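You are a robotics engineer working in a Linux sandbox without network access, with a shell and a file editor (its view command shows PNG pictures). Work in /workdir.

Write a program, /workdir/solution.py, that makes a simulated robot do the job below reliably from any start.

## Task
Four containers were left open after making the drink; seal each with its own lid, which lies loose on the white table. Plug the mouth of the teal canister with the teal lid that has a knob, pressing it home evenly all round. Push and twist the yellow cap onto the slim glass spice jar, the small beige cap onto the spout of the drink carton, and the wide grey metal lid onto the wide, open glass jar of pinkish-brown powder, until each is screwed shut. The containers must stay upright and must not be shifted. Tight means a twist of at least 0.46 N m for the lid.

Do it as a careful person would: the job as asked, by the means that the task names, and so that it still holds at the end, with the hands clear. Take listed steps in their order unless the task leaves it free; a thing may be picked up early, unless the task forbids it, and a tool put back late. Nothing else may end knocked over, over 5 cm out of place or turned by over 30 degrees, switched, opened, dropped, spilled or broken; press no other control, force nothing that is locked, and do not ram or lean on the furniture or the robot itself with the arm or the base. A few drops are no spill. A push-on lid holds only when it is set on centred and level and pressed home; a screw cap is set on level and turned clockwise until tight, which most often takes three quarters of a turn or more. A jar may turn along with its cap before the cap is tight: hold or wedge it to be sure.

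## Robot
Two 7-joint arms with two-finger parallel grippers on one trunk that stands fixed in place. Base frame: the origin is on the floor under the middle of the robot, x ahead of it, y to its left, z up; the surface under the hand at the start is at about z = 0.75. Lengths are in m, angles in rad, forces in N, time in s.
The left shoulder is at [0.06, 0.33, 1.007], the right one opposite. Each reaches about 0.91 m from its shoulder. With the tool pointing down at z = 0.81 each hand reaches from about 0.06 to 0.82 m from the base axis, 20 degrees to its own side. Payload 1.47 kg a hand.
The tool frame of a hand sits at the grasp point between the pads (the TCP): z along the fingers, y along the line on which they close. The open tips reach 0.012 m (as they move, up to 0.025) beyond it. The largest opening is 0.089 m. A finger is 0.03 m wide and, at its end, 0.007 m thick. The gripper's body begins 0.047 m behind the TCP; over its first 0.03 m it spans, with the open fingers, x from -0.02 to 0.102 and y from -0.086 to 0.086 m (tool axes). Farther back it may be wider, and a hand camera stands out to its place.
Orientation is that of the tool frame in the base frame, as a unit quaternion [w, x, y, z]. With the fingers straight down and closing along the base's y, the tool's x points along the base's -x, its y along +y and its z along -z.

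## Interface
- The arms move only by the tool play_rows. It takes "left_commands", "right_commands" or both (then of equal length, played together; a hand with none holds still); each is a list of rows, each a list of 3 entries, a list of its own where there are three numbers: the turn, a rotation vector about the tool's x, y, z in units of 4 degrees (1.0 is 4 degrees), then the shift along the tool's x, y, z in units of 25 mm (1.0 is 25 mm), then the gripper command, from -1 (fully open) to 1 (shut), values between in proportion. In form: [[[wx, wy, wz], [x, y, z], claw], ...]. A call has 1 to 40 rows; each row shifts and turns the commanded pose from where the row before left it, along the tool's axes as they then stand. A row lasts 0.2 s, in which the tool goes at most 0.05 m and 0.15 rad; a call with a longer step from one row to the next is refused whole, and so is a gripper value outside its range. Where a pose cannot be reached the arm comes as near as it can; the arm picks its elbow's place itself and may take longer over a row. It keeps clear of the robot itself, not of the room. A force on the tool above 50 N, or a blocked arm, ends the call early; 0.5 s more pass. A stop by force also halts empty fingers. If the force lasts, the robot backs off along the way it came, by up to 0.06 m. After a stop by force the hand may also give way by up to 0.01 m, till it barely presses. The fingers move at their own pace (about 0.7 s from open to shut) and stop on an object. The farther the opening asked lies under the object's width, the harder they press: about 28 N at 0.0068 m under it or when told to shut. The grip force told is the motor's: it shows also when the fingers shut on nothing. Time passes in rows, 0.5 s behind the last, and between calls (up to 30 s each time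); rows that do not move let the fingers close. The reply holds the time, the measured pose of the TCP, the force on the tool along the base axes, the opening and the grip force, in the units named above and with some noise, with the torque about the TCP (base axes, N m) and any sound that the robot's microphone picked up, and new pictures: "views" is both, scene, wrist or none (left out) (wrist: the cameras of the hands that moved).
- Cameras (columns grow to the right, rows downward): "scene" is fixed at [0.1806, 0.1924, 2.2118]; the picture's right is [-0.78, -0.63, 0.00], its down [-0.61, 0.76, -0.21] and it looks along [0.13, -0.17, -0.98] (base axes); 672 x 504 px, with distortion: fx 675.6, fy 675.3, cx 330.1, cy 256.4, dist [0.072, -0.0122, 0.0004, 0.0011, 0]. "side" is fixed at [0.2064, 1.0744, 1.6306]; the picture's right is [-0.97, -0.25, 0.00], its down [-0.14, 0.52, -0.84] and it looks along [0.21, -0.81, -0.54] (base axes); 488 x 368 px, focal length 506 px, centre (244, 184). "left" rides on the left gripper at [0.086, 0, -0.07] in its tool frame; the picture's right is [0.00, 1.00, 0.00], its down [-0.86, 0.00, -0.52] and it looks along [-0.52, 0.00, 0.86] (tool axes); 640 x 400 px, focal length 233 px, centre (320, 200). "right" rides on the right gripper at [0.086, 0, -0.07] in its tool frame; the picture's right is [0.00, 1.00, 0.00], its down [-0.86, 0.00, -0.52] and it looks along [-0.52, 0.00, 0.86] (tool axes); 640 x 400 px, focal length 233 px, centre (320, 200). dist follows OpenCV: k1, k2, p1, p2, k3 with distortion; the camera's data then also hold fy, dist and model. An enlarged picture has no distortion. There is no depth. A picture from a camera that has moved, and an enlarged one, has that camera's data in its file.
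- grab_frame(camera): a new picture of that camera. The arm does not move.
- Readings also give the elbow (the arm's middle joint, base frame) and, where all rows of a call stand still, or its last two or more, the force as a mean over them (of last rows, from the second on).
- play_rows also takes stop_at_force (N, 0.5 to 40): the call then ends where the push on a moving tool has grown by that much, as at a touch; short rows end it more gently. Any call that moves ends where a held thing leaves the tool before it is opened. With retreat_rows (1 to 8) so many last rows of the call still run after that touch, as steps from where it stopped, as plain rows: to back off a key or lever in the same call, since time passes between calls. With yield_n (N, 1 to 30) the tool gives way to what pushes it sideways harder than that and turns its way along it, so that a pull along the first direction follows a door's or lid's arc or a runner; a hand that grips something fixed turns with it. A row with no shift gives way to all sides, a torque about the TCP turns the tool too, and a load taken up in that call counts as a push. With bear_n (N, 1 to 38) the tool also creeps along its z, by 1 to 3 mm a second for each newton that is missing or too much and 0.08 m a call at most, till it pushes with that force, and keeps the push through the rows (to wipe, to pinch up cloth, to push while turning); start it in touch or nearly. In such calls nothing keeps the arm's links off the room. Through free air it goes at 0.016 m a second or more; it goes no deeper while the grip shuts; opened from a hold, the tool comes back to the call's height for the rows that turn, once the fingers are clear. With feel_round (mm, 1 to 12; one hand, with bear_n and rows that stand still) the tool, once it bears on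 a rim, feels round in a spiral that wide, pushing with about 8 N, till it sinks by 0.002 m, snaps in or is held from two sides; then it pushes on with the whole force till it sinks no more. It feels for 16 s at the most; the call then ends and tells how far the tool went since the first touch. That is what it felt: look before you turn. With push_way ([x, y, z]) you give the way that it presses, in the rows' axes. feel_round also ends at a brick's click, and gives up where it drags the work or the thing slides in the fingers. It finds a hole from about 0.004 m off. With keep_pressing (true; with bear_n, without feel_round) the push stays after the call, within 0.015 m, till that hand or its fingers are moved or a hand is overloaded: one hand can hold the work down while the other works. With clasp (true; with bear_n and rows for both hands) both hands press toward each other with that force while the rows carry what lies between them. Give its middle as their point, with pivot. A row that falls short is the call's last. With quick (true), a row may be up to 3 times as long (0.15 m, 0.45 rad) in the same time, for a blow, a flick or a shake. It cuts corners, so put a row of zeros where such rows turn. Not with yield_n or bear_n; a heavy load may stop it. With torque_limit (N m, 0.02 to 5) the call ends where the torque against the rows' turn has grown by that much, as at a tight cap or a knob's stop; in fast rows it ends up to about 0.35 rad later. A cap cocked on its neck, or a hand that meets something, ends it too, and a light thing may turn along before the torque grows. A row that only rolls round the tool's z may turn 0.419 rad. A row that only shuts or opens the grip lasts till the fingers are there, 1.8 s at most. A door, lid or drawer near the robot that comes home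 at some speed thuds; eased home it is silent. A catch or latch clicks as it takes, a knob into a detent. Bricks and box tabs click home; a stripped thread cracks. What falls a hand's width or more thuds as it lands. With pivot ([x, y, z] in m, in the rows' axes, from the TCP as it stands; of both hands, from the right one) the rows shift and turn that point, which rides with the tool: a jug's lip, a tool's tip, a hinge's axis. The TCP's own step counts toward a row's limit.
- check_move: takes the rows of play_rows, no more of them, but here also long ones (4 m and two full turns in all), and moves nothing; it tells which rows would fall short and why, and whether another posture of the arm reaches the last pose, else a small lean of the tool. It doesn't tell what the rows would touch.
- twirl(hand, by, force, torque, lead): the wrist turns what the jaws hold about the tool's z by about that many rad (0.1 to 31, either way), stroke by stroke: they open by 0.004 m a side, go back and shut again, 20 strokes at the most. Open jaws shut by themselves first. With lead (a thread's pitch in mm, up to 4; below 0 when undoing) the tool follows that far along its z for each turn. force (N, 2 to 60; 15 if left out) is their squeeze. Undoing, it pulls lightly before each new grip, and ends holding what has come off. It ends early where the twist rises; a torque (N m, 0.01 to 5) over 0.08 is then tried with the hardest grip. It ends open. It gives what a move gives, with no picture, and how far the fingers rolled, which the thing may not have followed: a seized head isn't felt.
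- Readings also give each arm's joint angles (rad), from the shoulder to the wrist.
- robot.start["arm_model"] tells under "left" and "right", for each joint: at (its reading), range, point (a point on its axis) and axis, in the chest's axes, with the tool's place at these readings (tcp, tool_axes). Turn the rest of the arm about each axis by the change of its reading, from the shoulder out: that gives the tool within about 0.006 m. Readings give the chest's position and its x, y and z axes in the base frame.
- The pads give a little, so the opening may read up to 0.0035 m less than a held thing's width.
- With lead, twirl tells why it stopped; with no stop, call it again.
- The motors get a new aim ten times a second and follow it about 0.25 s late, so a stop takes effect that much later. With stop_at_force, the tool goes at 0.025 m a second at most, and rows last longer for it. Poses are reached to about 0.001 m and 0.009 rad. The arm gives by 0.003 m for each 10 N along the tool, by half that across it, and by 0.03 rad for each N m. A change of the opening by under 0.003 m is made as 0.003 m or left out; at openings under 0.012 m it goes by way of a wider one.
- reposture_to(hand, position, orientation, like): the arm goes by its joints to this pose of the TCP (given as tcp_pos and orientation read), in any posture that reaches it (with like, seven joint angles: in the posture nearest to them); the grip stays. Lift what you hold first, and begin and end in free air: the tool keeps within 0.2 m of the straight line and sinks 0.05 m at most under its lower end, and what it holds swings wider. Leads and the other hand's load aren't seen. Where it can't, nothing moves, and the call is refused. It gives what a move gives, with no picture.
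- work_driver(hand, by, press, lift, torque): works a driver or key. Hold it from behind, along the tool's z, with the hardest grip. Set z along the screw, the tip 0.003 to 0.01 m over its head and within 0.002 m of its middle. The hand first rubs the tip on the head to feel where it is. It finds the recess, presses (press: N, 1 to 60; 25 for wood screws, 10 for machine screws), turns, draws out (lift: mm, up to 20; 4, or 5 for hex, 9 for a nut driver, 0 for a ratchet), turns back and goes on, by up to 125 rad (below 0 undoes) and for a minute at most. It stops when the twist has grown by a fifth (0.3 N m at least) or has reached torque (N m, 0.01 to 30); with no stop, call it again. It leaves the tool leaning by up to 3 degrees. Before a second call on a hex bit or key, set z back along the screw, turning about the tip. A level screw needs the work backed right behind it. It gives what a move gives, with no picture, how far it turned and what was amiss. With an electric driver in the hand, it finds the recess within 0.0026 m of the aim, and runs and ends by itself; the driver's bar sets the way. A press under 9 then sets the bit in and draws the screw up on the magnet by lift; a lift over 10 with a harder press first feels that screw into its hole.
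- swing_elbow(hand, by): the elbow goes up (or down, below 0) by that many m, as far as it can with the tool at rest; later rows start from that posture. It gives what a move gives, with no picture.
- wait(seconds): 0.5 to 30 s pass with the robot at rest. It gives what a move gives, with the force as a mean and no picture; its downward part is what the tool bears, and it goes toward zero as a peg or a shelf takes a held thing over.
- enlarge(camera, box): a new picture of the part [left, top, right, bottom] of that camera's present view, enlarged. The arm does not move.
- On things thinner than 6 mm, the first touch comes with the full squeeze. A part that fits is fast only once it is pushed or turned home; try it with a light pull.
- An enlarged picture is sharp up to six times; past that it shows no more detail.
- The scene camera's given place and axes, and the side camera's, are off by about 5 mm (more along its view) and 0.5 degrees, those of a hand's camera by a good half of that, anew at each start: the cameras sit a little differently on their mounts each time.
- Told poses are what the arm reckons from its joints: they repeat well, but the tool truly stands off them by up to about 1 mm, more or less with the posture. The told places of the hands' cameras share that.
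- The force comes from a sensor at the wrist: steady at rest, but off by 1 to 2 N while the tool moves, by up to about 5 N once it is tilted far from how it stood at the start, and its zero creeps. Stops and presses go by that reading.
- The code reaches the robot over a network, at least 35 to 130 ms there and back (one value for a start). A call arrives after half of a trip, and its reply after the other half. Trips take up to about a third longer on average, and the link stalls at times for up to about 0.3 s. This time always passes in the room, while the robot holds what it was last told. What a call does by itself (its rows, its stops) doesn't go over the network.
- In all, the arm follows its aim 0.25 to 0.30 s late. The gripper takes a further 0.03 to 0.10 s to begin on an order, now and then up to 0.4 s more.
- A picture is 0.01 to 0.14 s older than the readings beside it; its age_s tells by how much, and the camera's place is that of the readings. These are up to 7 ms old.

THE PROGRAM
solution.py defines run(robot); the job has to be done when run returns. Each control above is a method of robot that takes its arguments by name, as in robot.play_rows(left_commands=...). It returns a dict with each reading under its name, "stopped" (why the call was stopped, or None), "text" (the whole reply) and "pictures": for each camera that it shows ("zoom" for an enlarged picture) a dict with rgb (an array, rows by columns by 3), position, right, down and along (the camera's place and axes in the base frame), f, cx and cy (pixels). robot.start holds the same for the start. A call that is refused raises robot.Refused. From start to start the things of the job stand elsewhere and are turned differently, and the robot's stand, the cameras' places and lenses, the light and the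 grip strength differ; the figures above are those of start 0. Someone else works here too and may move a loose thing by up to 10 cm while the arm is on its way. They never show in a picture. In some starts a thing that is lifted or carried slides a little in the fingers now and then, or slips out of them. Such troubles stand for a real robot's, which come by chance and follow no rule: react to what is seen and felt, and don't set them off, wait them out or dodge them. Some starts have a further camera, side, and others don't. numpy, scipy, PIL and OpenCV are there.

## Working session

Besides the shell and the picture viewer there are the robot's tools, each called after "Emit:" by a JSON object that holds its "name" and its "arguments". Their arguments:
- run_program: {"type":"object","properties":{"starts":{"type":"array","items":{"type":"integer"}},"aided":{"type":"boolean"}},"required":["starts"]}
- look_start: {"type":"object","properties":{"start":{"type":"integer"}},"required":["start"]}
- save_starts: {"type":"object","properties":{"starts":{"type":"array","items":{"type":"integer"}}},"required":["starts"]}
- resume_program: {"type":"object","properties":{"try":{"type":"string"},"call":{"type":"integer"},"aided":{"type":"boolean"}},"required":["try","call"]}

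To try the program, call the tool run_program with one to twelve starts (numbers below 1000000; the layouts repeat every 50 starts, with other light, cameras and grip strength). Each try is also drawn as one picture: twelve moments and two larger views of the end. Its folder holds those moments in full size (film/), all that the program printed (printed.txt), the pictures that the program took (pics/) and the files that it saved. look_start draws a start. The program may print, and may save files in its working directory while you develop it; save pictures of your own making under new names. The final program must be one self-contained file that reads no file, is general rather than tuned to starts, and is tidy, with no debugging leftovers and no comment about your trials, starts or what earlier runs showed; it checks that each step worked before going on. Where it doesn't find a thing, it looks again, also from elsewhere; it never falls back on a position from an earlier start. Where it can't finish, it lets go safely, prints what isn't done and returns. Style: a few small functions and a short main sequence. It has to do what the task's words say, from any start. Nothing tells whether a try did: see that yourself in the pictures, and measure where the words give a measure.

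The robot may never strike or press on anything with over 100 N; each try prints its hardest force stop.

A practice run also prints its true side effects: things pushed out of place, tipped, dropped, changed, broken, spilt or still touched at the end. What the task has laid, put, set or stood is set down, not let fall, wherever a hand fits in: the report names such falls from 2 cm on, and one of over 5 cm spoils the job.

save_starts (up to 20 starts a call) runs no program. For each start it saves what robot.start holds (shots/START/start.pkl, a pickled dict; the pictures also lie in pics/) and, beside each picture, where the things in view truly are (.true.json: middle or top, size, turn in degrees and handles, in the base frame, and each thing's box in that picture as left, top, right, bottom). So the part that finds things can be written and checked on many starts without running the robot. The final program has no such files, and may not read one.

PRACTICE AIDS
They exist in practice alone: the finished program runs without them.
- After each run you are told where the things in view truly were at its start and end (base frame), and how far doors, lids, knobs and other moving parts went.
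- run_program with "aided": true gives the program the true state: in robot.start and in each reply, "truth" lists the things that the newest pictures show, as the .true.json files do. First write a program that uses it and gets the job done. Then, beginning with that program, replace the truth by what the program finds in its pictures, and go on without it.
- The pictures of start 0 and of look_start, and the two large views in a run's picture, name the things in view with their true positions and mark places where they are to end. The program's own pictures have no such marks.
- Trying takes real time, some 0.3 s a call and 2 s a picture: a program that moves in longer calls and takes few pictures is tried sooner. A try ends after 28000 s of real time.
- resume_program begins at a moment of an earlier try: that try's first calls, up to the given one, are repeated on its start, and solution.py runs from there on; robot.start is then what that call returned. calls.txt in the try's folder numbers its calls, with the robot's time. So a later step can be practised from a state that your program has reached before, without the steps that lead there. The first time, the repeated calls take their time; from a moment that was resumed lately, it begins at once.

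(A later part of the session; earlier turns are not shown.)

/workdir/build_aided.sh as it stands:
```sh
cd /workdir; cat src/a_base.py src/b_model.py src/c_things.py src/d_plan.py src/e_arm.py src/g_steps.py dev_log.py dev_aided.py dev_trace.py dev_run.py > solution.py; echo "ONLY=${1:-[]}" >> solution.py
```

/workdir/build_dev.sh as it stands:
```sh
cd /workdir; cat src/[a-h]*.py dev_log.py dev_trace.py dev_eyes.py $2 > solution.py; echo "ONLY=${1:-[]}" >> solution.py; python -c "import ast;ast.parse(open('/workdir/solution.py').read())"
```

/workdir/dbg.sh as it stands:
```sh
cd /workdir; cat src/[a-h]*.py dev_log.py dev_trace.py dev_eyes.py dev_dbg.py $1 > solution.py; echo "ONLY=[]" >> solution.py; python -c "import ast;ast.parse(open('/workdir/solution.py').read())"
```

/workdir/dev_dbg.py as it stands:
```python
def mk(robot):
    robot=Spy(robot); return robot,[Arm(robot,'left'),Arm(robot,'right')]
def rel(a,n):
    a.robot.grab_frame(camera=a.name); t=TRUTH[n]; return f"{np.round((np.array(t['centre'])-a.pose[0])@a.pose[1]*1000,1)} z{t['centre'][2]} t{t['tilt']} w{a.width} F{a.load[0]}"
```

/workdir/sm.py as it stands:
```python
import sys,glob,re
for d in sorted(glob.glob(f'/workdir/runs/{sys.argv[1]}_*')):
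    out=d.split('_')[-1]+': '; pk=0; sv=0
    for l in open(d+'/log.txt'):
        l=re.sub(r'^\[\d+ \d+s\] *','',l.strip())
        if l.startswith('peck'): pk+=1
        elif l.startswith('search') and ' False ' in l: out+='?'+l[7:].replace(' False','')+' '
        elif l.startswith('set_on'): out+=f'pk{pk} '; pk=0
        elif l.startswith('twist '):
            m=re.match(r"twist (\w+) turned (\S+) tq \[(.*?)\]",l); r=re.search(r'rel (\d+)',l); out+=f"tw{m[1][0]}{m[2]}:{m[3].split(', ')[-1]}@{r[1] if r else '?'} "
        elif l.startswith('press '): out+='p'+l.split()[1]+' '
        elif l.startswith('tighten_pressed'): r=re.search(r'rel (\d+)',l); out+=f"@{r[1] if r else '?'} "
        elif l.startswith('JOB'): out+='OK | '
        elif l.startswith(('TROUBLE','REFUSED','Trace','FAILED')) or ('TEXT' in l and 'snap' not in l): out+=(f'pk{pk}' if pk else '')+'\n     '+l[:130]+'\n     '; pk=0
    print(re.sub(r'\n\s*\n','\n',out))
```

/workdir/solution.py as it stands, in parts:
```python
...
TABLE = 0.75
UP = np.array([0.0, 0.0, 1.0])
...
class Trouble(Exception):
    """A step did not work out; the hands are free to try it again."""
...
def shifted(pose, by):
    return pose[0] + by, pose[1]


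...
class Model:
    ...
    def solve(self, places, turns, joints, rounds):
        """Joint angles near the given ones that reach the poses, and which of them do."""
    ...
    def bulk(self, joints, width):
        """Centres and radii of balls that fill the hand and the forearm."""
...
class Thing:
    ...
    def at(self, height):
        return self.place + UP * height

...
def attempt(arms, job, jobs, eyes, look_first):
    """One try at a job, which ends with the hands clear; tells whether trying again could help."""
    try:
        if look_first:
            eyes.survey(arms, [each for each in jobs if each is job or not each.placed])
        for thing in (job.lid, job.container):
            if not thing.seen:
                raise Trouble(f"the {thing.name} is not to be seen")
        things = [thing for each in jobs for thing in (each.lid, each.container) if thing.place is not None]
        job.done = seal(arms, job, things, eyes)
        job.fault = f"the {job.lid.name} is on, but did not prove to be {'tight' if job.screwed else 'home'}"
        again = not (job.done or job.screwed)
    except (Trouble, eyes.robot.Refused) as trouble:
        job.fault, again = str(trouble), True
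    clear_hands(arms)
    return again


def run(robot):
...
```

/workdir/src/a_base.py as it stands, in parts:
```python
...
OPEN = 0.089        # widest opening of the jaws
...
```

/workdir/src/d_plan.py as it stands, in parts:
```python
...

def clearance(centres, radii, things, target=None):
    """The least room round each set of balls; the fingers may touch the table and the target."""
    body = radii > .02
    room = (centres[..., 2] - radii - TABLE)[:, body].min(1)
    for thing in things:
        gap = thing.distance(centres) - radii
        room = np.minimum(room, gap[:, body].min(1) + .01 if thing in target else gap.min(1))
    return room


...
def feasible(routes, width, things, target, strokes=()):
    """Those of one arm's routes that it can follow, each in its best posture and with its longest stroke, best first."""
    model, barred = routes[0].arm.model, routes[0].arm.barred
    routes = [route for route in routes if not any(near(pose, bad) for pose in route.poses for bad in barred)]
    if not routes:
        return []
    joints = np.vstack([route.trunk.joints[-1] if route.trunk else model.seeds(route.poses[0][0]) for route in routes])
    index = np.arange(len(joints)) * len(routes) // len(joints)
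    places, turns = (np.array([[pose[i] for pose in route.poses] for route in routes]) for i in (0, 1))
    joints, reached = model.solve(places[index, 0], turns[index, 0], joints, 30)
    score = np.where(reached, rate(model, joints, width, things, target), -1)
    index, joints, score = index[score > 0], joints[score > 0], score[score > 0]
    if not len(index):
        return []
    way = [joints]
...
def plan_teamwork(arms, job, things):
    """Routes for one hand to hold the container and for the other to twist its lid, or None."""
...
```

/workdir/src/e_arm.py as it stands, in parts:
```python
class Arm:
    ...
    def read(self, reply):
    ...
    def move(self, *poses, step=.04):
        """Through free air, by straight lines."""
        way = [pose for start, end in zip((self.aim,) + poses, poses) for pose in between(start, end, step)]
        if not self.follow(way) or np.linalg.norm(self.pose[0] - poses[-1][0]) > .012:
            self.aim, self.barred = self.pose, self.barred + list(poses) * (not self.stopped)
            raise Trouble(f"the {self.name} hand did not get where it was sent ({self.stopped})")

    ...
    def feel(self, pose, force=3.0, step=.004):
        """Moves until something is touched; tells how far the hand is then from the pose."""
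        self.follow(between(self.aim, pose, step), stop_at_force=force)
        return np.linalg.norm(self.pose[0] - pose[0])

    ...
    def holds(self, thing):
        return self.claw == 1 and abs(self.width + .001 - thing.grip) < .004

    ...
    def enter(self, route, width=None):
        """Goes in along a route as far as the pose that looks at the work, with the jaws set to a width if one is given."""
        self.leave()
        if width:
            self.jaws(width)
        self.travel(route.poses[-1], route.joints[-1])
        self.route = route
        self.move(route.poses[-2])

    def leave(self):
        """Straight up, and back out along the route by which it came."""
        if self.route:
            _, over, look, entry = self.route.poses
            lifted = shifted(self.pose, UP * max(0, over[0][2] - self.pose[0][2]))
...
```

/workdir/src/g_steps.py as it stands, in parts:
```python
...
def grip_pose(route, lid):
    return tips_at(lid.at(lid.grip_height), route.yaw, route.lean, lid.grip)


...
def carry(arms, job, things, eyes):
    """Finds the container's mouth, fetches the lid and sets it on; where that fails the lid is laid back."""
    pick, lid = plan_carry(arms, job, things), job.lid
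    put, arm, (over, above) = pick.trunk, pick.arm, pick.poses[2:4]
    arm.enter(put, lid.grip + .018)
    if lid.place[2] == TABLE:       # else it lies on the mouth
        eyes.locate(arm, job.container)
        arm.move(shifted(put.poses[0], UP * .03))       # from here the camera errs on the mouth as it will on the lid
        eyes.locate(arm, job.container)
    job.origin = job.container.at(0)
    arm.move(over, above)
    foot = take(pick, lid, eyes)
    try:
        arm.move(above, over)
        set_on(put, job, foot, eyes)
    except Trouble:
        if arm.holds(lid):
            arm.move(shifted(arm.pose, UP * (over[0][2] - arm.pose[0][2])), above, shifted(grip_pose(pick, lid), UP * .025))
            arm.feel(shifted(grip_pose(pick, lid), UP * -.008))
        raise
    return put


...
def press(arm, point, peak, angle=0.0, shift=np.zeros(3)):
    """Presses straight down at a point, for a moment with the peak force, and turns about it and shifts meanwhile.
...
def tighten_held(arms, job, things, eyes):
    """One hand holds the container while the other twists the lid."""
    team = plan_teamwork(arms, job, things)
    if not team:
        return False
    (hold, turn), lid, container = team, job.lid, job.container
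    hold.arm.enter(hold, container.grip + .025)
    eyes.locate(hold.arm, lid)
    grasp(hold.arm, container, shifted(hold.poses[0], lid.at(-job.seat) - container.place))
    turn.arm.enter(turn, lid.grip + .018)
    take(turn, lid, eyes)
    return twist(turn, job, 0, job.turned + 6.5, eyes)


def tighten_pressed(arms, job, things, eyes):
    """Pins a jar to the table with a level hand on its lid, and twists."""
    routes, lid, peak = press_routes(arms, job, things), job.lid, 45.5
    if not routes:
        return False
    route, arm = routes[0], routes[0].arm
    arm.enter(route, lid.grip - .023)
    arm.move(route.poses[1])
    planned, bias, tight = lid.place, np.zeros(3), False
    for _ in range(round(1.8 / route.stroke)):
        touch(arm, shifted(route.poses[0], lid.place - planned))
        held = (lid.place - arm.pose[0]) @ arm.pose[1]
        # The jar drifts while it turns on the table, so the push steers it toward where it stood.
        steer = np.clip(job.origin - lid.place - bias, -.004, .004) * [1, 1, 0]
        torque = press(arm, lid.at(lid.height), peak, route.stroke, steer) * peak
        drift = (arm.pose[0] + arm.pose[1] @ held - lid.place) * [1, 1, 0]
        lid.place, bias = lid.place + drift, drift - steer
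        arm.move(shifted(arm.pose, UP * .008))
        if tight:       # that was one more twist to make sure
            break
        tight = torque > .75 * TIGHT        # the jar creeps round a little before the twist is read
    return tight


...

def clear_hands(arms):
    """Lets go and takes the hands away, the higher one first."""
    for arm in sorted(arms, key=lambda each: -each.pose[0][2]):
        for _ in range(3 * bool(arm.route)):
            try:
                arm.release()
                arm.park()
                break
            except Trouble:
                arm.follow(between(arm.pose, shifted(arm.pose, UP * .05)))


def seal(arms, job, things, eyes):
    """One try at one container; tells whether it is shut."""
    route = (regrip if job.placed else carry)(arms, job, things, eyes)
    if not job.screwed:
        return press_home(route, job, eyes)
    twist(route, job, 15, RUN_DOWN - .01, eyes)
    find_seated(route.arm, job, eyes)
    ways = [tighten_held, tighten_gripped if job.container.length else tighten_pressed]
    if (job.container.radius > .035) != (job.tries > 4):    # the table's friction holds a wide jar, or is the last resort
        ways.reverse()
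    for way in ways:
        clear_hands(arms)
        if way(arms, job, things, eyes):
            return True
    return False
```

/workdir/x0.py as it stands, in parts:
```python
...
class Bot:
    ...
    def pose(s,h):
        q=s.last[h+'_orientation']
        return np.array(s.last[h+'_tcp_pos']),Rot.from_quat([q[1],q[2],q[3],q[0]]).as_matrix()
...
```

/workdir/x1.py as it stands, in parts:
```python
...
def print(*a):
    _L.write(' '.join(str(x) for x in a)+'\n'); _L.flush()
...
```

View /workdir/v/m1.png

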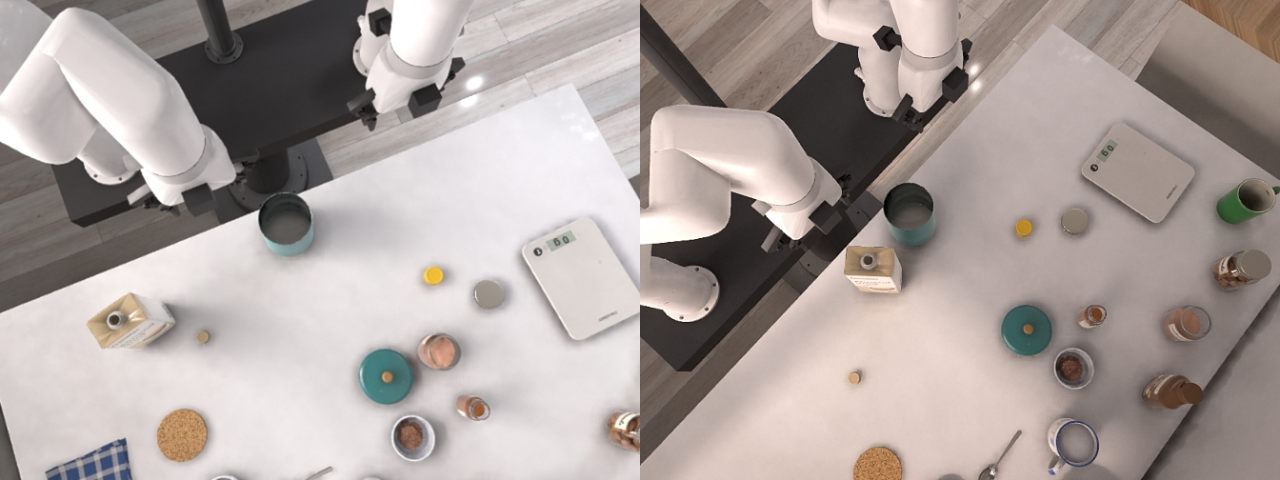

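```bash
cd /workdir; python - <<'E'
import re
def sub(f,a,b):
    s=open(f).read(); assert s.count(a)==1,(f,a,s.count(a)); open(f,'w').write(s.replace(a,b))
g='src/g_steps.py'
sub(g,'''    """One hand holds the container while the other twists the lid."""
    team = plan_teamwork(arms, job, things)
    if not team:
        return False
''','''    """One hand holds the container while the other twists the lid."""
    team = plan_teamwork(arms, job, things)
    if not team:
        return None
''')
sub(g,'''    if not routes:
        return False
    route, arm = routes[0], routes[0].arm''','''    if not routes:
        return None
    route, arm = routes[0], routes[0].arm''')
sub(g,'''        torque = press(arm, lid.at(lid.height), peak, route.stroke, steer) * peak
''','''        torque = press(arm, lid.at(lid.height), peak, route.stroke, steer) * peak
        peak -= 0 if torque else 2.5        # the arm pushes harder than reckoned, and was stopped
''')
sub(g,'''    for way in ways:
        clear_hands(arms)
        if way(arms, job, things, eyes):
            return True
    return False
''','''    clear_hands(arms)
    for way in ways:
        tight = way(arms, job, things, eyes)
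        if tight is not None:
            return tight
    raise Trouble(f"the hands have no room to tighten the {job.lid.name}")
''')
sub(g,'''            arm.move(shifted(arm.pose, UP * (over[0][2] - arm.pose[0][2])), above, shifted(grip_pose(pick, lid), UP * .025))
            arm.feel(shifted(grip_pose(pick, lid), UP * -.008))
''','''            arm.move(shifted(arm.pose, UP * (over[0][2] - arm.pose[0][2])), above, shifted(grip_pose(pick, lid), UP * .025))
''')
sub(g,'''        job.fault, again = str(trouble), True
''','''        job.fault, again = str(trouble), True
        for arm in arms:
            if arm.holds(job.lid) and not job.placed:       # it is set down before the fingers open
                arm.feel(shifted(arm.pose, UP * (TABLE - arm.pose[0][2])))
''')
e='src/e_arm.py'
sub(e,'''        self.move(route.poses[-2])
''','''        self.move(route.poses[-2])
        place, axes = route.poses[0]
        if clearance(*self.model.bulk(self.model.solve(place, axes[None], self.joints[None], 20)[0], self.width)) < 0:
            self.barred.append(route.poses[0])
            raise Trouble(f"the {self.name} arm has taken a posture in which it would lean on the table")
''')
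sub('src/d_plan.py','def clearance(centres, radii, things, target=None):','def clearance(centres, radii, things=(), target=()):')
E
sh build_dev.sh "[]"; python -m pyflakes solution.py 2>/dev/null | head
```

```text
Traceback (most recent call last):
  File "<stdin>", line 39, in <module>
  File "<stdin>", line 3, in sub
AssertionError: ('src/g_steps.py', '        job.fault, again = str(trouble), True\n', 0)
```

Emit:
{"name": "run_program", "arguments": {"starts": [2,12,20,22,23,24,25,27,28,30,31,33], "aided": true}}

```text
start 2: the program ran to its end; ended at 698 s after 493 calls; force stops 0; side effects: none; picture: runs/050_start2/film.png
truly, at the start (base frame, m): canister middle [0.361, -0.186, 0.817], turned -3.0 degrees; spice jar middle [0.593, 0.155, 0.8], turned 2.0 degrees; almond drink carton middle [0.335, -0.072, 0.851], turned 89.0 degrees; carob jar middle [0.764, 0.221, 0.801], turned -25.0 degrees; lid middle [0.424, -0.28, 0.755], turned -90.0 degrees; lid middle [0.494, 0.22, 0.759], turned -90.0 degrees
truly, at the end (base frame, m): canister middle [0.36, -0.186, 0.817], turned -3.0 degrees; spice jar middle [0.595, 0.153, 0.8], turned -9.0 degrees; almond drink carton middle [0.331, -0.071, 0.851], turned 83.0 degrees; carob jar middle [0.766, 0.223, 0.801], turned -69.0 degrees; lid middle [0.36, -0.186, 0.893], turned -91.0 degrees
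truly, parts that move: syrup bottle flip lid turns from 0 (shut) to 150 (open) degrees: -0 at the start, -0 to -0 on the way, -0 at the end; kitchen scale tare button slides from 0 (shut) to 2 (open) mm: -0 at the start, -0 to -0 on the way, -0 at the end
canister: sealed
spice jar: sealed
carton: sealed
wide jar: sealed

start 12: the program ran to its end; ended at 626 s after 416 calls; force stops 0; side effects: none; picture: runs/050_start12/film.png
truly, at the start (base frame, m): canister middle [0.435, -0.016, 0.817], turned -130.0 degrees; spice jar middle [0.643, -0.049, 0.8], turned 13.0 degrees; almond drink carton middle [0.739, -0.122, 0.851], turned -12.0 degrees; carob jar middle [0.904, 0.248, 0.801], turned 152.0 degrees; lid middle [0.48, -0.236, 0.755], turned -90.0 degrees; lid middle [0.55, 0.264, 0.759], turned -90.0 degrees
truly, at the end (base frame, m): canister middle [0.435, -0.016, 0.817], turned -129.0 degrees; spice jar middle [0.642, -0.047, 0.8], turned -1.0 degrees; almond drink carton middle [0.738, -0.121, 0.851], turned -14.0 degrees; carob jar middle [0.905, 0.251, 0.801], turned 123.0 degrees
truly, parts that move: kitchen scale tare button slides from 0 (shut) to 2 (open) mm: -0 at the start, -0 to -0 on the way, -0 at the end; syrup bottle flip lid turns from 0 (shut) to 150 (open) degrees: -0 at the start, -0 to -0 on the way, -0 at the end
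canister: sealed
spice jar: sealed
carton: sealed
wide jar: sealed

start 20: the program ran to its end; ended at 655 s after 417 calls; force stops 0; side effects: none; picture: runs/050_start20/film.png
truly, at the start (base frame, m): canister middle [0.586, 0.068, 0.817], turned -116.0 degrees; spice jar middle [0.669, 0.228, 0.8], turned -37.0 degrees; almond drink carton middle [0.57, -0.153, 0.851], turned -169.0 degrees; carob jar middle [0.8, 0.3, 0.801], turned -88.0 degrees; lid middle [0.6, 0.264, 0.759], turned -90.0 degrees; lid middle [0.68, 0.354, 0.757], turned -90.0 degrees; kitchen scale tare button middle [0.672, 0.44, 0.769], slid to -0.0 (shut 0.0, open 0.002)
truly, at the end (base frame, m): canister middle [0.585, 0.068, 0.817], turned -116.0 degrees; spice jar middle [0.673, 0.225, 0.8], turned -128.0 degrees; almond drink carton middle [0.57, -0.149, 0.851], turned -170.0 degrees; carob jar middle [0.801, 0.301, 0.801], turned -116.0 degrees
truly, parts that move: kitchen scale tare button slides from 0 (shut) to 2 (open) mm: -0 at the start, -0 to -0 on the way, -0 at the end; syrup bottle flip lid turns from 0 (shut) to 150 (open) degrees: -0 at the start, -0 to -0 on the way, -0 at the end
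canister: sealed
spice jar: not done: the yellow cap is on, but did not prove to be tight
carton: sealed
wide jar: sealed

start 22: the program ran to its end; ended at 701 s after 458 calls; force stops 0; side effects: none; picture: runs/050_start22/film.png
truly, at the start (base frame, m): canister middle [0.31, -0.125, 0.817], turned -158.0 degrees; spice jar middle [0.315, 0.109, 0.8], turned 175.0 degrees; almond drink carton middle [0.423, -0.417, 0.851], turned 174.0 degrees; carob jar middle [0.858, 0.183, 0.801], turned 54.0 degrees; lid middle [0.47, 0.22, 0.759], turned -90.0 degrees; lid middle [0.4, -0.28, 0.755], turned -90.0 degrees
truly, at the end (base frame, m): canister middle [0.31, -0.126, 0.817], turned -159.0 degrees; spice jar middle [0.314, 0.11, 0.8], turned 162.0 degrees; almond drink carton middle [0.423, -0.416, 0.851], turned 174.0 degrees; carob jar middle [0.86, 0.185, 0.801], turned 5.0 degrees; lid middle [0.423, -0.416, 0.951], turned -89.0 degrees; lid middle [0.31, -0.126, 0.893], turned 54.0 degrees
truly, parts that move: syrup bottle flip lid turns from 0 (shut) to 150 (open) degrees: -0 at the start, -0 to -0 on the way, -0 at the end; kitchen scale tare button slides from 0 (shut) to 2 (open) mm: -0 at the start, -0 to -0 on the way, -0 at the end
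canister: sealed
spice jar: sealed
carton: sealed
wide jar: sealed

start 23: the program ran to its end; ended at 646 s after 402 calls; force stops 0; side effects: none; picture: runs/050_start23/film.png
truly, at the start (base frame, m): canister middle [0.354, -0.011, 0.817], turned 90.0 degrees; spice jar middle [0.334, 0.19, 0.8], turned -148.0 degrees; almond drink carton middle [0.436, -0.149, 0.851], turned -59.0 degrees; carob jar middle [0.845, 0.277, 0.801], turned 164.0 degrees; lid middle [0.45, 0.243, 0.759], turned -90.0 degrees; lid middle [0.53, 0.333, 0.757], turned -90.0 degrees; lid middle [0.6, 0.063, 0.772], turned -90.0 degrees; kitchen scale tare button middle [0.522, 0.44, 0.769], slid to -0.0 (shut 0.0, open 0.002); lid middle [0.38, -0.257, 0.755], turned -90.0 degrees
truly, at the end (base frame, m): canister middle [0.354, -0.011, 0.817], turned 90.0 degrees; spice jar middle [0.338, 0.19, 0.8], turned -159.0 degrees; almond drink carton middle [0.437, -0.151, 0.851], turned -61.0 degrees; carob jar middle [0.838, 0.288, 0.801], turned 101.0 degrees; lid middle [0.437, -0.151, 0.951], turned 140.0 degrees; lid middle [0.338, 0.19, 0.845], turned -56.0 degrees
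truly, parts that move: kitchen scale tare button slides from 0 (shut) to 2 (open) mm: -0 at the start, -0 to -0 on the way, -0 at the end; syrup bottle flip lid turns from 0 (shut) to 150 (open) degrees: -0 at the start, -0 to -0 on the way, -0 at the end
canister: sealed
spice jar: sealed
carton: sealed
wide jar: sealed

start 24: the program ran to its end; ended at 611 s after 403 calls; force stops 0; side effects: none; picture: runs/050_start24/film.png
truly, at the start (base frame, m): canister middle [0.476, 0.016, 0.817], turned -23.0 degrees; spice jar middle [0.408, 0.165, 0.8], turned -40.0 degrees; almond drink carton middle [0.403, -0.245, 0.851], turned -69.0 degrees; carob jar middle [0.849, 0.196, 0.801], turned -95.0 degrees
truly, at the end (base frame, m): canister middle [0.476, 0.016, 0.817], turned -23.0 degrees; spice jar middle [0.401, 0.16, 0.8], turned -66.0 degrees; almond drink carton middle [0.402, -0.247, 0.851], turned -70.0 degrees; carob jar middle [0.848, 0.2, 0.801], turned 177.0 degrees; lid middle [0.402, -0.247, 0.951], turned 56.0 degrees
truly, parts that move: kitchen scale tare button slides from 0 (shut) to 2 (open) mm: -0 at the start, -0 to -0 on the way, -0 at the end; syrup bottle flip lid turns from 0 (shut) to 150 (open) degrees: -0 at the start, -0 to -0 on the way, -0 at the end
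canister: sealed
spice jar: sealed
carton: sealed
wide jar: sealed

start 25: the program ran to its end; ended at 702 s after 481 calls; force stops 0; side effects: none; picture: runs/050_start25/film.png
truly, at the start (base frame, m): canister middle [0.371, 0.077, 0.817], turned 104.0 degrees; spice jar middle [0.545, -0.057, 0.8], turned -167.0 degrees; almond drink carton middle [0.536, -0.225, 0.851], turned -144.0 degrees; carob jar middle [0.798, 0.174, 0.801], turned 142.0 degrees; lid middle [0.482, 0.22, 0.759], turned -90.0 degrees; lid middle [0.412, -0.28, 0.755], turned -90.0 degrees
truly, at the end (base frame, m): canister middle [0.371, 0.077, 0.817], turned 104.0 degrees; spice jar middle [0.54, -0.055, 0.8], turned 175.0 degrees; almond drink carton middle [0.535, -0.226, 0.851], turned -146.0 degrees; carob jar middle [0.8, 0.177, 0.801], turned 121.0 degrees; lid middle [0.535, -0.226, 0.951], turned 84.0 degrees
truly, parts that move: syrup bottle flip lid turns from 0 (shut) to 150 (open) degrees: -0 at the start, -0 to -0 on the way, -0 at the end; kitchen scale tare button slides from 0 (shut) to 2 (open) mm: -0 at the start, -0 to -0 on the way, -0 at the end
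canister: sealed
spice jar: sealed
carton: sealed
wide jar: sealed

start 27: the program ran to its end; ended at 614 s after 408 calls; force stops 0; side effects: none; picture: runs/050_start27/film.png
truly, at the start (base frame, m): canister middle [0.702, -0.149, 0.817], turned -150.0 degrees; spice jar middle [0.538, 0.302, 0.8], turned -129.0 degrees; almond drink carton middle [0.367, -0.151, 0.851], turned -174.0 degrees; carob jar middle [0.741, 0.255, 0.801], turned 144.0 degrees; lid middle [0.55, 0.209, 0.759], turned -90.0 degrees
truly, at the end (base frame, m): canister middle [0.702, -0.149, 0.817], turned -150.0 degrees; spice jar middle [0.531, 0.301, 0.8], turned -147.0 degrees; almond drink carton middle [0.365, -0.147, 0.851], turned -177.0 degrees; carob jar middle [0.744, 0.255, 0.801], turned 114.0 degrees; lid middle [0.365, -0.147, 0.951], turned 111.0 degrees; lid middle [0.531, 0.301, 0.845], turned 23.0 degrees
truly, parts that move: kitchen scale tare button slides from 0 (shut) to 2 (open) mm: -0 at the start, -0 to -0 on the way, -0 at the end; syrup bottle flip lid turns from 0 (shut) to 150 (open) degrees: -0 at the start, -0 to -0 on the way, -0 at the end
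canister: sealed
spice jar: sealed
carton: sealed
wide jar: sealed

start 28: the program ran to its end; ended at 784 s after 503 calls; force stops 0; side effects: none; picture: runs/050_start28/film.png
truly, at the start (base frame, m): canister middle [0.407, -0.044, 0.817], turned -95.0 degrees; spice jar middle [0.537, 0.197, 0.8], turned -82.0 degrees; almond drink carton middle [0.609, -0.113, 0.851], turned 128.0 degrees; carob jar middle [0.882, 0.24, 0.801], turned -14.0 degrees; lid middle [0.455, -0.23, 0.755], turned -90.0 degrees
truly, at the end (base frame, m): canister middle [0.407, -0.044, 0.817], turned -95.0 degrees; spice jar middle [0.533, 0.197, 0.8], turned -96.0 degrees; almond drink carton middle [0.608, -0.115, 0.851], turned 124.0 degrees; carob jar middle [0.884, 0.241, 0.801], turned -71.0 degrees
truly, parts that move: syrup bottle flip lid turns from 0 (shut) to 150 (open) degrees: -0 at the start, -0 to -0 on the way, -0 at the end; kitchen scale tare button slides from 0 (shut) to 2 (open) mm: -0 at the start, -0 to -0 on the way, -0 at the end
canister: sealed
spice jar: sealed
carton: sealed
wide jar: sealed

start 30: the program ran to its end; ended at 601 s after 425 calls; force stops 0; side effects: none; picture: runs/050_start30/film.png
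truly, at the start (base frame, m): canister middle [0.389, -0.119, 0.817], turned 150.0 degrees; spice jar middle [0.371, 0.31, 0.8], turned -149.0 degrees; almond drink carton middle [0.455, -0.365, 0.851], turned -70.0 degrees; carob jar middle [0.747, 0.332, 0.801], turned 88.0 degrees; lid middle [0.399, -0.23, 0.755], turned -90.0 degrees; lid middle [0.469, 0.27, 0.759], turned -90.0 degrees; coaster middle [0.564, -0.335, 0.753], turned -78.0 degrees; lid middle [0.619, 0.09, 0.772], turned -90.0 degrees
truly, at the end (base frame, m): canister middle [0.389, -0.119, 0.817], turned 150.0 degrees; spice jar middle [0.37, 0.312, 0.8], turned -161.0 degrees; almond drink carton middle [0.454, -0.366, 0.851], turned -74.0 degrees; carob jar middle [0.745, 0.33, 0.801], turned 57.0 degrees; lid middle [0.454, -0.366, 0.951], turned 81.0 degrees; lid middle [0.37, 0.312, 0.845], turned 26.0 degrees
truly, parts that move: syrup bottle flip lid turns from 0 (shut) to 150 (open) degrees: -0 at the start, -0 to -0 on the way, -0 at the end; kitchen scale tare button slides from 0 (shut) to 2 (open) mm: -0 at the start, -0 to -0 on the way, -0 at the end
canister: sealed
spice jar: sealed
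carton: sealed
wide jar: sealed

start 31: the program ran to its end; ended at 852 s after 524 calls; force stops 0; side effects: almond carton broken; picture: runs/050_start31/film.png
truly, at the start (base frame, m): canister middle [0.247, 0.012, 0.817], turned 169.0 degrees; spice jar middle [0.629, 0.268, 0.8], turned -84.0 degrees; almond drink carton middle [0.538, -0.147, 0.851], turned 122.0 degrees; carob jar middle [0.838, 0.202, 0.801], turned 76.0 degrees; lid middle [0.45, 0.252, 0.759], turned -90.0 degrees; lid middle [0.38, -0.248, 0.755], turned -90.0 degrees
truly, at the end (base frame, m): canister middle [0.247, 0.012, 0.817], turned 169.0 degrees; spice jar middle [0.627, 0.264, 0.8], turned -96.0 degrees; almond drink carton middle [0.534, -0.145, 0.851], turned 77.0 degrees; carob jar middle [0.839, 0.203, 0.801], turned 55.0 degrees
truly, parts that move: syrup bottle flip lid turns from 0 (shut) to 150 (open) degrees: -0 at the start, -0 to -0 on the way, -0 at the end; kitchen scale tare button slides from 0 (shut) to 2 (open) mm: -0 at the start, -0 to -0 on the way, -0 at the end
canister: sealed
spice jar: sealed
carton: not done: the beige cap is on, but did not prove to be tight
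wide jar: sealed

start 33: the program ran to its end; ended at 639 s after 403 calls; force stops 0; side effects: none; picture: runs/050_start33/film.png
truly, at the start (base frame, m): canister middle [0.481, -0.125, 0.817], turned 40.0 degrees; spice jar middle [0.628, 0.07, 0.8], turned -51.0 degrees; almond drink carton middle [0.657, -0.266, 0.851], turned 75.0 degrees; carob jar middle [0.913, 0.296, 0.801], turned 164.0 degrees; lid middle [0.53, -0.284, 0.755], turned -90.0 degrees
truly, at the end (base frame, m): canister middle [0.481, -0.125, 0.817], turned 40.0 degrees; spice jar middle [0.625, 0.07, 0.8], turned -62.0 degrees; almond drink carton middle [0.659, -0.263, 0.851], turned 66.0 degrees; carob jar middle [0.917, 0.297, 0.801], turned 119.0 degrees
truly, parts that move: kitchen scale tare button slides from 0 (shut) to 2 (open) mm: -0 at the start, -0 to -0 on the way, -0 at the end; syrup bottle flip lid turns from 0 (shut) to 150 (open) degrees: -0 at the start, -0 to -0 on the way, -0 at the end
canister: sealed
spice jar: sealed
carton: sealed
wide jar: sealed
```

```bash
cd /workdir; cat > ed.py <<'E'
def sub(f,a,b):
    f='/workdir/src/'+[n for n in __import__('os').listdir('/workdir/src') if n.startswith(f)][0]
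    s=open(f).read(); assert s.count(a)==1,(f,a,s.count(a)); open(f,'w').write(s.replace(a,b))
E
python - <<'E'
from ed import sub
sub('h','''        job.fault, again = str(trouble), True
''','''        job.fault, again = str(trouble), True
        for arm in arms:
            if arm.holds(job.lid) and not job.placed:       # it is set down before the fingers open
                arm.feel(shifted(arm.pose, UP * (TABLE - arm.pose[0][2])))
''')
sub('e','''        self.move(route.poses[-2])
''','''        self.move(route.poses[-2])
        place, axes = route.poses[0]
        if clearance(*self.model.bulk(self.model.solve(place, axes[None], self.joints[None], 20)[0], self.width)) < 0:
            self.barred.append(route.poses[0])
            raise Trouble(f"the {self.name} arm has taken a posture in which it would lean on the table")
''')
sub('d','def clearance(centres, radii, things, target=None):','def clearance(centres, radii, things=(), target=()):')
E
python sm.py 050 | grep -v "heard: pop" | cut -c1-330; grep -n -A40 "plan_carry" runs/050_start31/log.txt | awk '/plan_carry/{n++} n==3' | cut -c1-220
```

```text
start12: pk4 p0.03 OK | pk3 twF4.5:-0.0@288 twT4.7:0.56@274 OK | pk2 twF4.5:0.2@57 twT4.9:0.55@40 OK | pk2 twF4.5:0.05@238 p0.26 p0.29 p0.39 p0.28 @221 OK | 
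start2: ?canister 0.05 [5. 2.] pk1 
     p0.03 OK | pk21 twF4.5:0.08@23 twT4.7:0.54@11 OK | pk14 twF4.5:0.1@17 twT5.4:0.61@356 OK | pk2 twF4.5:0.14@46 p0.28 p0.37 p0.43 @34 OK | 
start20: pk1 
     p0.03 OK | pk2 twF4.5:0.02@208 p0.16 p0.05 p0.22 p-0.03 p0.12 p0.02 @200 
     TROUBLE yellow cap False the yellow cap is on, but did not prove to be tight
     pk10 twF4.4:0.08@163 twT5.0:0.56@141 OK | pk2 twF4.5:0.13@199 p0.51 p0.50 @187 OK | 
start22: pk2 p0.02 OK | pk7 twF4.5:0.09@69 twT4.7:0.56@55 OK | pk2 twF4.5:0.23@114 twT4.9:0.6@97 OK | pk8 twF4.3:0.04@223 p0.08 p0.01 p0.21 p0.19 p0.32 p0.24 p0.54 p0.41 @201 OK | 
start23: ?spice jar 0.12 [2. 1.] ?wide jar 0.13 [4. 1.] pk1 p0.01 OK | pk7 twF4.5:0.08@116 twT4.7:0.64@103 OK | pk6 twF4.5:0.09@218 twT4.9:0.62@201 OK | pk2 twF4.5:0.03@156 p0.14 p0.13 p0.38 p0.47 @122 OK | 
start24: pk1 p-0.02 OK | pk4 twF4.5:0.01@223 twT5.0:0.56@197 OK | pk2 twF4.5:0.21@142 twT5.2:0.55@127 OK | pk2 twF4.3:0.06@161 p0.08 p0.05 p0.33 p0.18 p0.32 p0.43 @137 OK | 
start25: pk3 p-0.01 
     TROUBLE teal lid False the teal lid is on, but did not prove to be home
     ?teal lid 0.11 [-17.  -6.] ?canister 0.05 [-68.  75.] 
     p0.00 OK | pk23 twF4.5:0.02@279 twT4.8:0.57@266 OK | pk6 twF4.5:0.2@244 twT4.8:0.68@229 OK | pk2 twF4.3:0.02@249 p0.59 p0.70 @232 OK | 
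start27: ?canister 0.11 [0. 1.] pk1 p0.05 OK | pk15 twF4.5:0.02@188 twT4.8:0.58@170 OK | pk2 twF4.5:0.05@309 twT5.3:0.59@289 OK | pk2 twF4.5:0.14@212 p0.46 p0.27 @201 OK | 
start28: pk1 p-0.01 OK | pk2 twF4.5:0.02@196 twT4.8:0.7@178 OK | pk2 twF4.5:0.03@163 twT5.0:0.6@143 OK | 
     TEXT: play_rows ['stopped in row 5 (left hand): the held thing left the tool; the commanded pose is now the measured one']
     TROUBLE grey lid False the left hand did not get where it was sent (stopped in row 5 (left hand): the held thing left the tool; th
     ?grey lid 0.09 [ 269. -121.] 
     TEXT: play_rows ['stopped in row 4 (left hand): the held thing left the tool; the commanded pose is now the measured one']
     TROUBLE grey lid False the left hand did not get where it was sent (stopped in row 4 (left hand): the held thing left the tool; th
     ?grey lid 0.05 [257. -93.] pk2 twF4.3:0.08@278 p0.25 p0.27 p0.32 p0.11 p0.25 p0.29 p0.08 p0.54 p0.37 @261 OK | 
start30: pk1 
     p0.02 OK | pk23 twF4.5:0.05@204 twT4.8:0.67@187 OK | pk7 twF4.5:0.04@173 twT4.9:0.57@155 OK | pk2 twF4.5:0.09@297 p0.45 p0.51 @286 OK | 
start31: pk1 p-0.01 OK | pk6 twF4.5:0.03@82 twT4.8:0.61@65 OK | pk2 twF4.5:0.07@313 
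     TROUBLE beige cap False the carton is not between the fingers
     ?beige cap 0.10 [183. -78.] ?carton 0.09 [0. 3.] twF4.5:0.07@314 
     TROUBLE beige cap False the carton is not between the fingers
     ?carton 0.04 [-2. -2.] twF4.5:0.07@314 
     TEXT: play_rows ['heard: crack']
     TROUBLE beige cap False the carton is not between the fingers
     ?beige cap 0.09 [-122.   70.] ?carton 0.09 [1. 1.] twF4.5:0.07@314 
     TROUBLE beige cap False the carton is not between the fingers
     ?beige cap 0.08 [ 28. -35.] ?carton 0.06 [1. 1.] twF4.5:0.07@313 twF5.6:0.19@296 
     TROUBLE beige cap False the beige cap is on, but did not prove to be tight
     pk2 twF4.3:0.19@65 p0.52 p0.37 @52 OK | 
start33: pk1 p-0.01 OK | pk2 twF4.5:0.07@105 twT4.7:0.59@92 OK | pk2 twF4.5:0.1@306 twT5.0:0.61@284 OK | pk2 twF4.3:0.05@292 p0.00 p0.25 p0.17 p0.22 p0.27 p0.46 p-0.05 @267 OK | 
51:[168 260s] plan_carry r y-37 l0 s0.0 2.6 | r y20 l0 s1.4 1.6 z1.01
52-[172 267s]    locate carton [0.7 0.7] 0.71
53-[174 269s]    locate carton [1.6 1.1] 0.65
54-[176 271s]    locate beige cap [-0.6 -0.2] 0.40
55-[178 273s]    locate beige cap [-0.2 -0.5] 0.46
56-[186 285s]    in_hand [-1.3 -1.1  0. ] 0.55 err [1.  0.8 0.2] tilt 0
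57-[190 290s]    peck 13.3
58-[194 295s]    peck 2.8
59-[194 295s] set_on cart [ 538 -147  851] y122 t0
60-[200 307s]    locate beige cap [1.4 1.9] 0.46 stroke cart [ 538 -147  851] y122 t0 beig [ 538 -147  953] y-113 t0 rel 125.0
61-[209 322s]    locate beige cap [1.6 1.2] 0.44 stroke cart [ 538 -146  851] y122 t0 beig [ 538 -146  952] y168 t0 rel 46.0
62-[219 339s]    locate beige cap [1.  1.8] 0.39 stroke cart [ 538 -146  851] y122 t0 beig [ 538 -146  951] y90 t0 rel 328.0
63-[227 349s] twist False turned 4.5 tq [0.61, 0.03, -0.01, 0.05, 0.07] cart [ 537 -146  851] y121 t0 beig [ 537 -146  951] y74 t0 rel 313.0
64-[229 350s]    locate beige cap [0.8 0.5] 0.46
65-[230 350s]    fit_yaw -1
66-[233 356s] plan_teamwork l y300 l1.3 s0.0 0.5 | r y320 l0 s0.6 1.2
67-[237 369s]    locate beige cap [0.8 0.5] 0.46
68-[246 385s] TROUBLE beige cap False the carton is not between the fingers
69-[258 404s]    search beige cap 0.10 False [183. -78.]
70-[258 404s]    search carton 0.09 False [0. 3.]
71-[258 404s]    search beige cap 0.42 True [ 0. -0.]
72-[258 404s]    fit_yaw -0
73-[258 404s]    search grey lid 0.35 True [ 1. -1.]
74-[258 404s]    search wide jar 0.24 True [ 2. -2.]
75-[262 415s]    locate beige cap [-0.6 -0.5] 0.45
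76-[264 417s]    locate beige cap [ 0.6 -1.5] 0.43
77-[272 426s] twist False turned 4.5 tq [0.61, 0.03, -0.01, 0.05, 0.07] cart [ 537 -146  851] y120 t0 beig [ 537 -146  951] y74 t0 rel 314.0
78-[274 428s]    locate beige cap [-0.2 -0.1] 0.46
79-[275 428s]    fit_yaw 2
80-[278 434s] plan_teamwork l y302 l1.3 s0.0 0.5 | r y320 l0 s0.6 1.2
81-[282 447s]    locate beige cap [-0.2 -0.1] 0.46
82-[291 465s] TROUBLE beige cap False the carton is not between the fingers
83-[303 480s]    search beige cap 0.13 True [-65. 169.]
84-[303 480s]    search carton 0.04 False [-2. -2.]
85-[303 480s]    search beige cap 0.19 True [ 1. -2.]
86-[303 480s]    fit_yaw -2
87-[303 480s]    search grey lid 0.40 True [1. 2.]
88-[303 480s]    search wide jar 0.23 True [2. 1.]
89-[307 488s]    locate beige cap [-0.5 -0.3] 0.46
90-[309 490s]    locate beige cap [ 0.2 -1.3] 0.44
91-[317 500s] twist False turned 4.5 tq [0.61, 0.03, -0.01, 0.05, 0.07] cart [ 536 -146  851] y121 t0 beig [ 536 -146  951] y75 t0 rel 314.0
--
```

```bash
cd /workdir; sed -n 232,248p runs/050_start31/calls.txt; ls runs/050_start31/film; ls runs/050_start31/pics | grep png | tr '\n' ' ' | cut -c1-900; grep -n "crack" -B4 -A3 runs/050_start31/log.txt | cut -c1-200
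```

```text
232 353.4 s play_rows
233 356.1 s reposture_to
234 364.1 s play_rows
235 367.2 s reposture_to
236 369.1 s play_rows
237 369.2 s enlarge
238 370.7 s play_rows
239 371.6 s play_rows
240 372.4 s play_rows
241 374.5 s play_rows
242 376.4 s play_rows
243 377.2 s play_rows
244 378.3 s play_rows
245 381.8 s play_rows
246 385.0 s reposture_to
247 386.1 s play_rows
248 388.9 s reposture_to
00_0s.png
01_40s.png
02_64s.png
03_106s.png
04_156s.png
05_196s.png
06_278s.png
07_351s.png
08_490s.png
09_673s.png
10_751s.png
11_852s.png
000_left.png 000_right.png 000_scene.png 000_side.png 003_zoom.png 005_left.png 007_left.png 012_zoom.png 013_right.png 016_right.png 022_zoom.png 025_zoom.png 027_zoom.png 030_zoom.png 040_zoom.png 049_zoom.png 078_zoom.png 080_zoom.png 082_zoom.png 085_zoom.png 094_zoom.png 125_zoom.png 137_zoom.png 149_zoom.png 160_zoom.png 168_zoom.png 177_zoom.png 179_zoom.png 203_zoom.png 205_zoom.png 207_zoom.png 209_zoom.png 218_zoom.png 233_zoom.png 243_zoom.png 254_zoom.png 264_zoom.png 265_zoom.png 273_zoom.png 286_left.png 289_left.png 293_right.png 295_right.png 301_zoom.png 303_zoom.png 313_zoom.png 314_zoom.png 322_zoom.png 335_left.png 337_left.png 341_right.png 343_right.png 348_zoom.png 351_zoom.png 361_zoom.png 362_zoom.png 370_zoom.png 382_left.png 384_left.png 389_right.png 391_right.png 396_zoom.png 398_zoom.png 409_zoom.png 410_zoom.png 417_zoom.png 430_left.png 432_left.png 436_ri
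92-[319 501s]    locate beige cap [-0.4 -0.8] 0.46
93-[320 501s]    fit_yaw 0
94-[323 506s] plan_teamwork l y302 l1.3 s0.0 0.5 | r y320 l0 s0.6 1.2
95-[327 519s]    locate beige cap [-0.4 -0.8] 0.46
96:[332 526s]    TEXT: play_rows ['heard: crack']
97-[336 535s] TROUBLE beige cap False the carton is not between the fingers
98-[348 553s]    search beige cap 0.09 False [-122.   70.]
99-[348 553s]    search carton 0.09 False [1. 1.]
```

View /workdir/runs/050_start31/film.png

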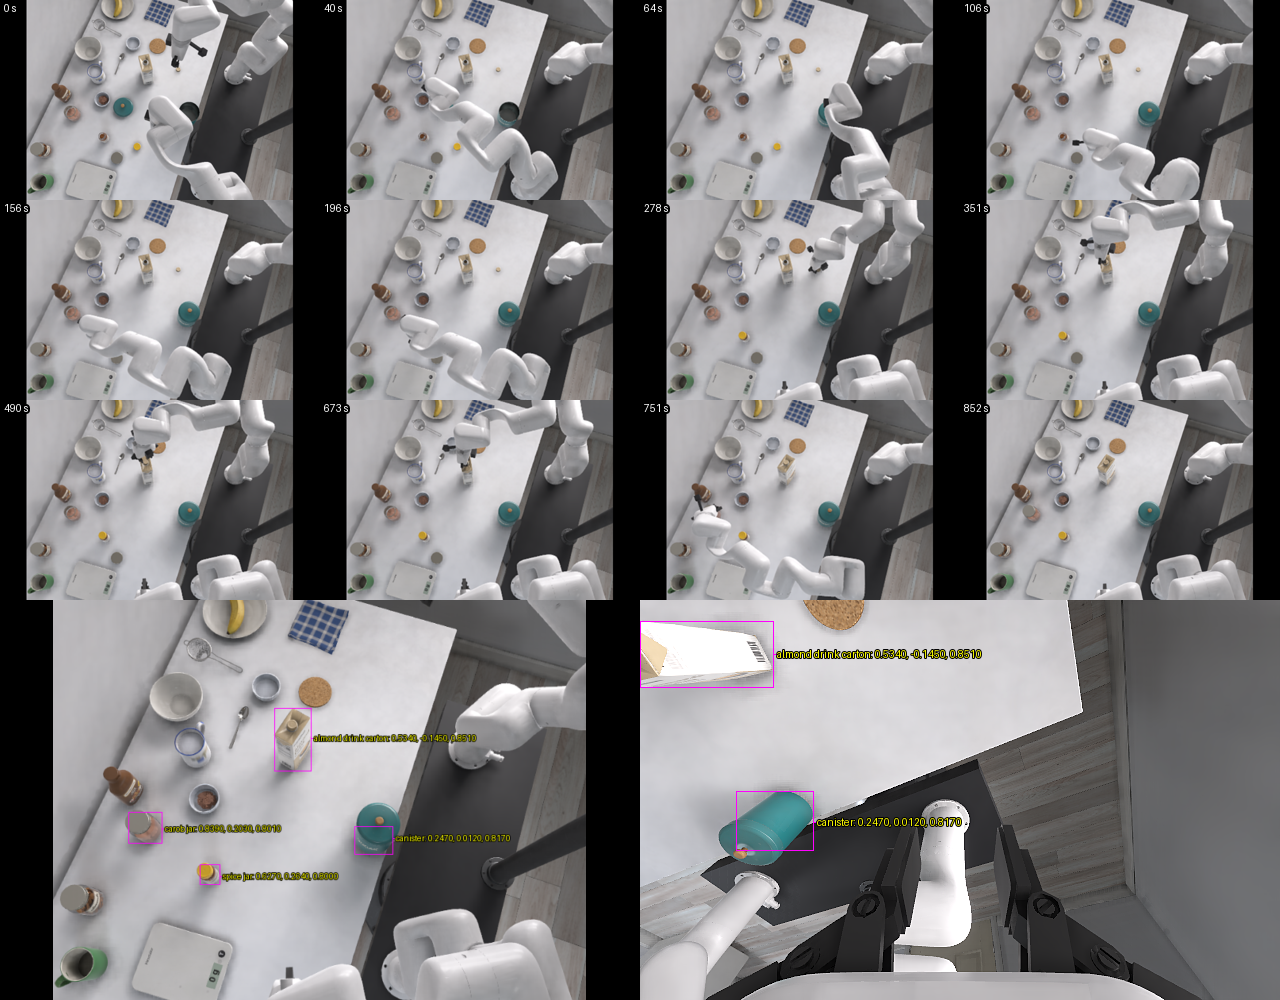

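```bash
cd /workdir; cat > d1.py <<'E'
def run(robot):
    robot,(a,b)=mk(robot)
    print('start',a.width,a.pose[0],a.pose[1][:,2])
    a.claw=1-2*a.width/OPEN
    for w in (.07,.066,.063,.06,.057,.054,.05,0):
        a.claw=float(np.clip(1-2*w/OPEN,-1,1))
        o=robot.play_rows(left_commands=[[[0,0,0],[0,0,0],a.claw]]*1)
        o=robot.play_rows(left_commands=[[[0,0,0],[0,0,0],a.claw]]*3,views='wrist' if w in(.07,0) else 'none')
        print(w,o['left_gripper_width'],o['left_grip_force'],o['left_wrist_force'],[l for l in o['text'].split('\n') if 'heard' in l])
E
sh dbg.sh d1.py
```

```text
(no output)
```

Emit:
{"name": "resume_program", "arguments": {"try": "050_start31", "call": 240, "aided": true}}

```text
start 31: the program ran to its end; ended at 392 s after 16 calls; force stops 0; side effects: almond carton is still touched; picture: runs/051_start31/film.png
truly, at the start (base frame, m): canister middle [0.247, 0.012, 0.817], turned 169.0 degrees; spice jar middle [0.629, 0.268, 0.8], turned -84.0 degrees; almond drink carton middle [0.538, -0.147, 0.851], turned 122.0 degrees; carob jar middle [0.838, 0.202, 0.801], turned 76.0 degrees; lid middle [0.45, 0.252, 0.759], turned -90.0 degrees; lid middle [0.38, -0.248, 0.755], turned -90.0 degrees
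truly, at the end (base frame, m): canister middle [0.247, 0.012, 0.817], turned 169.0 degrees; spice jar middle [0.627, 0.264, 0.8], turned -96.0 degrees; almond drink carton middle [0.538, -0.145, 0.852], turned 120.0 degrees; carob jar middle [0.838, 0.202, 0.801], turned 76.0 degrees; lid middle [0.538, -0.145, 0.951], turned 74.0 degrees; teaspoon middle [0.72, -0.168, 0.757], turned -90.0 degrees; coaster middle [0.545, -0.353, 0.753], turned -78.0 degrees; small dish middle [0.685, -0.313, 0.763], turned -90.0 degrees; lid middle [0.247, 0.012, 0.893], turned 127.0 degrees; painted mug middle [0.8, -0.066, 0.801], turned -90.0 degrees; small dish middle [0.725, 0.071, 0.763], turned -90.0 degrees; lid middle [0.627, 0.264, 0.845], turned -31.0 degrees; cereal bowl middle [0.905, -0.178, 0.784], turned -90.0 degrees
truly, parts that move: syrup bottle flip lid turns from 0 (shut) to 150 (open) degrees: -0 at the start, -0 to -0 on the way, -0 at the end; kitchen scale tare button slides from 0 (shut) to 2 (open) mm: -0 at the start, -0 to -0 on the way, -0 at the end
start 0.086 [ 0.5226 -0.1183  0.9252] [ 0.4797 -0.8345 -0.2711]
0.07 0.07 0.1 [-0.9, -0.1, 0.3] []
0.066 0.066 0.0 [-0.8, -0.1, 0.3] []
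0.063 0.0632 0.0 [-1.2, -0.3, 0.4] []
0.06 0.0604 0.7 [-2.2, -0.6, 1.5] []
0.057 0.0592 7.9 [-1.9, -0.1, 0.3] []
0.054 0.0584 13.8 [-1.9, -0.4, 0.3] []
0.05 0.0572 23.4 [-2.8, 0.0, 0.8] []
0 0.0568 23.2 [-2.7, 0.0, 0.8] []
```

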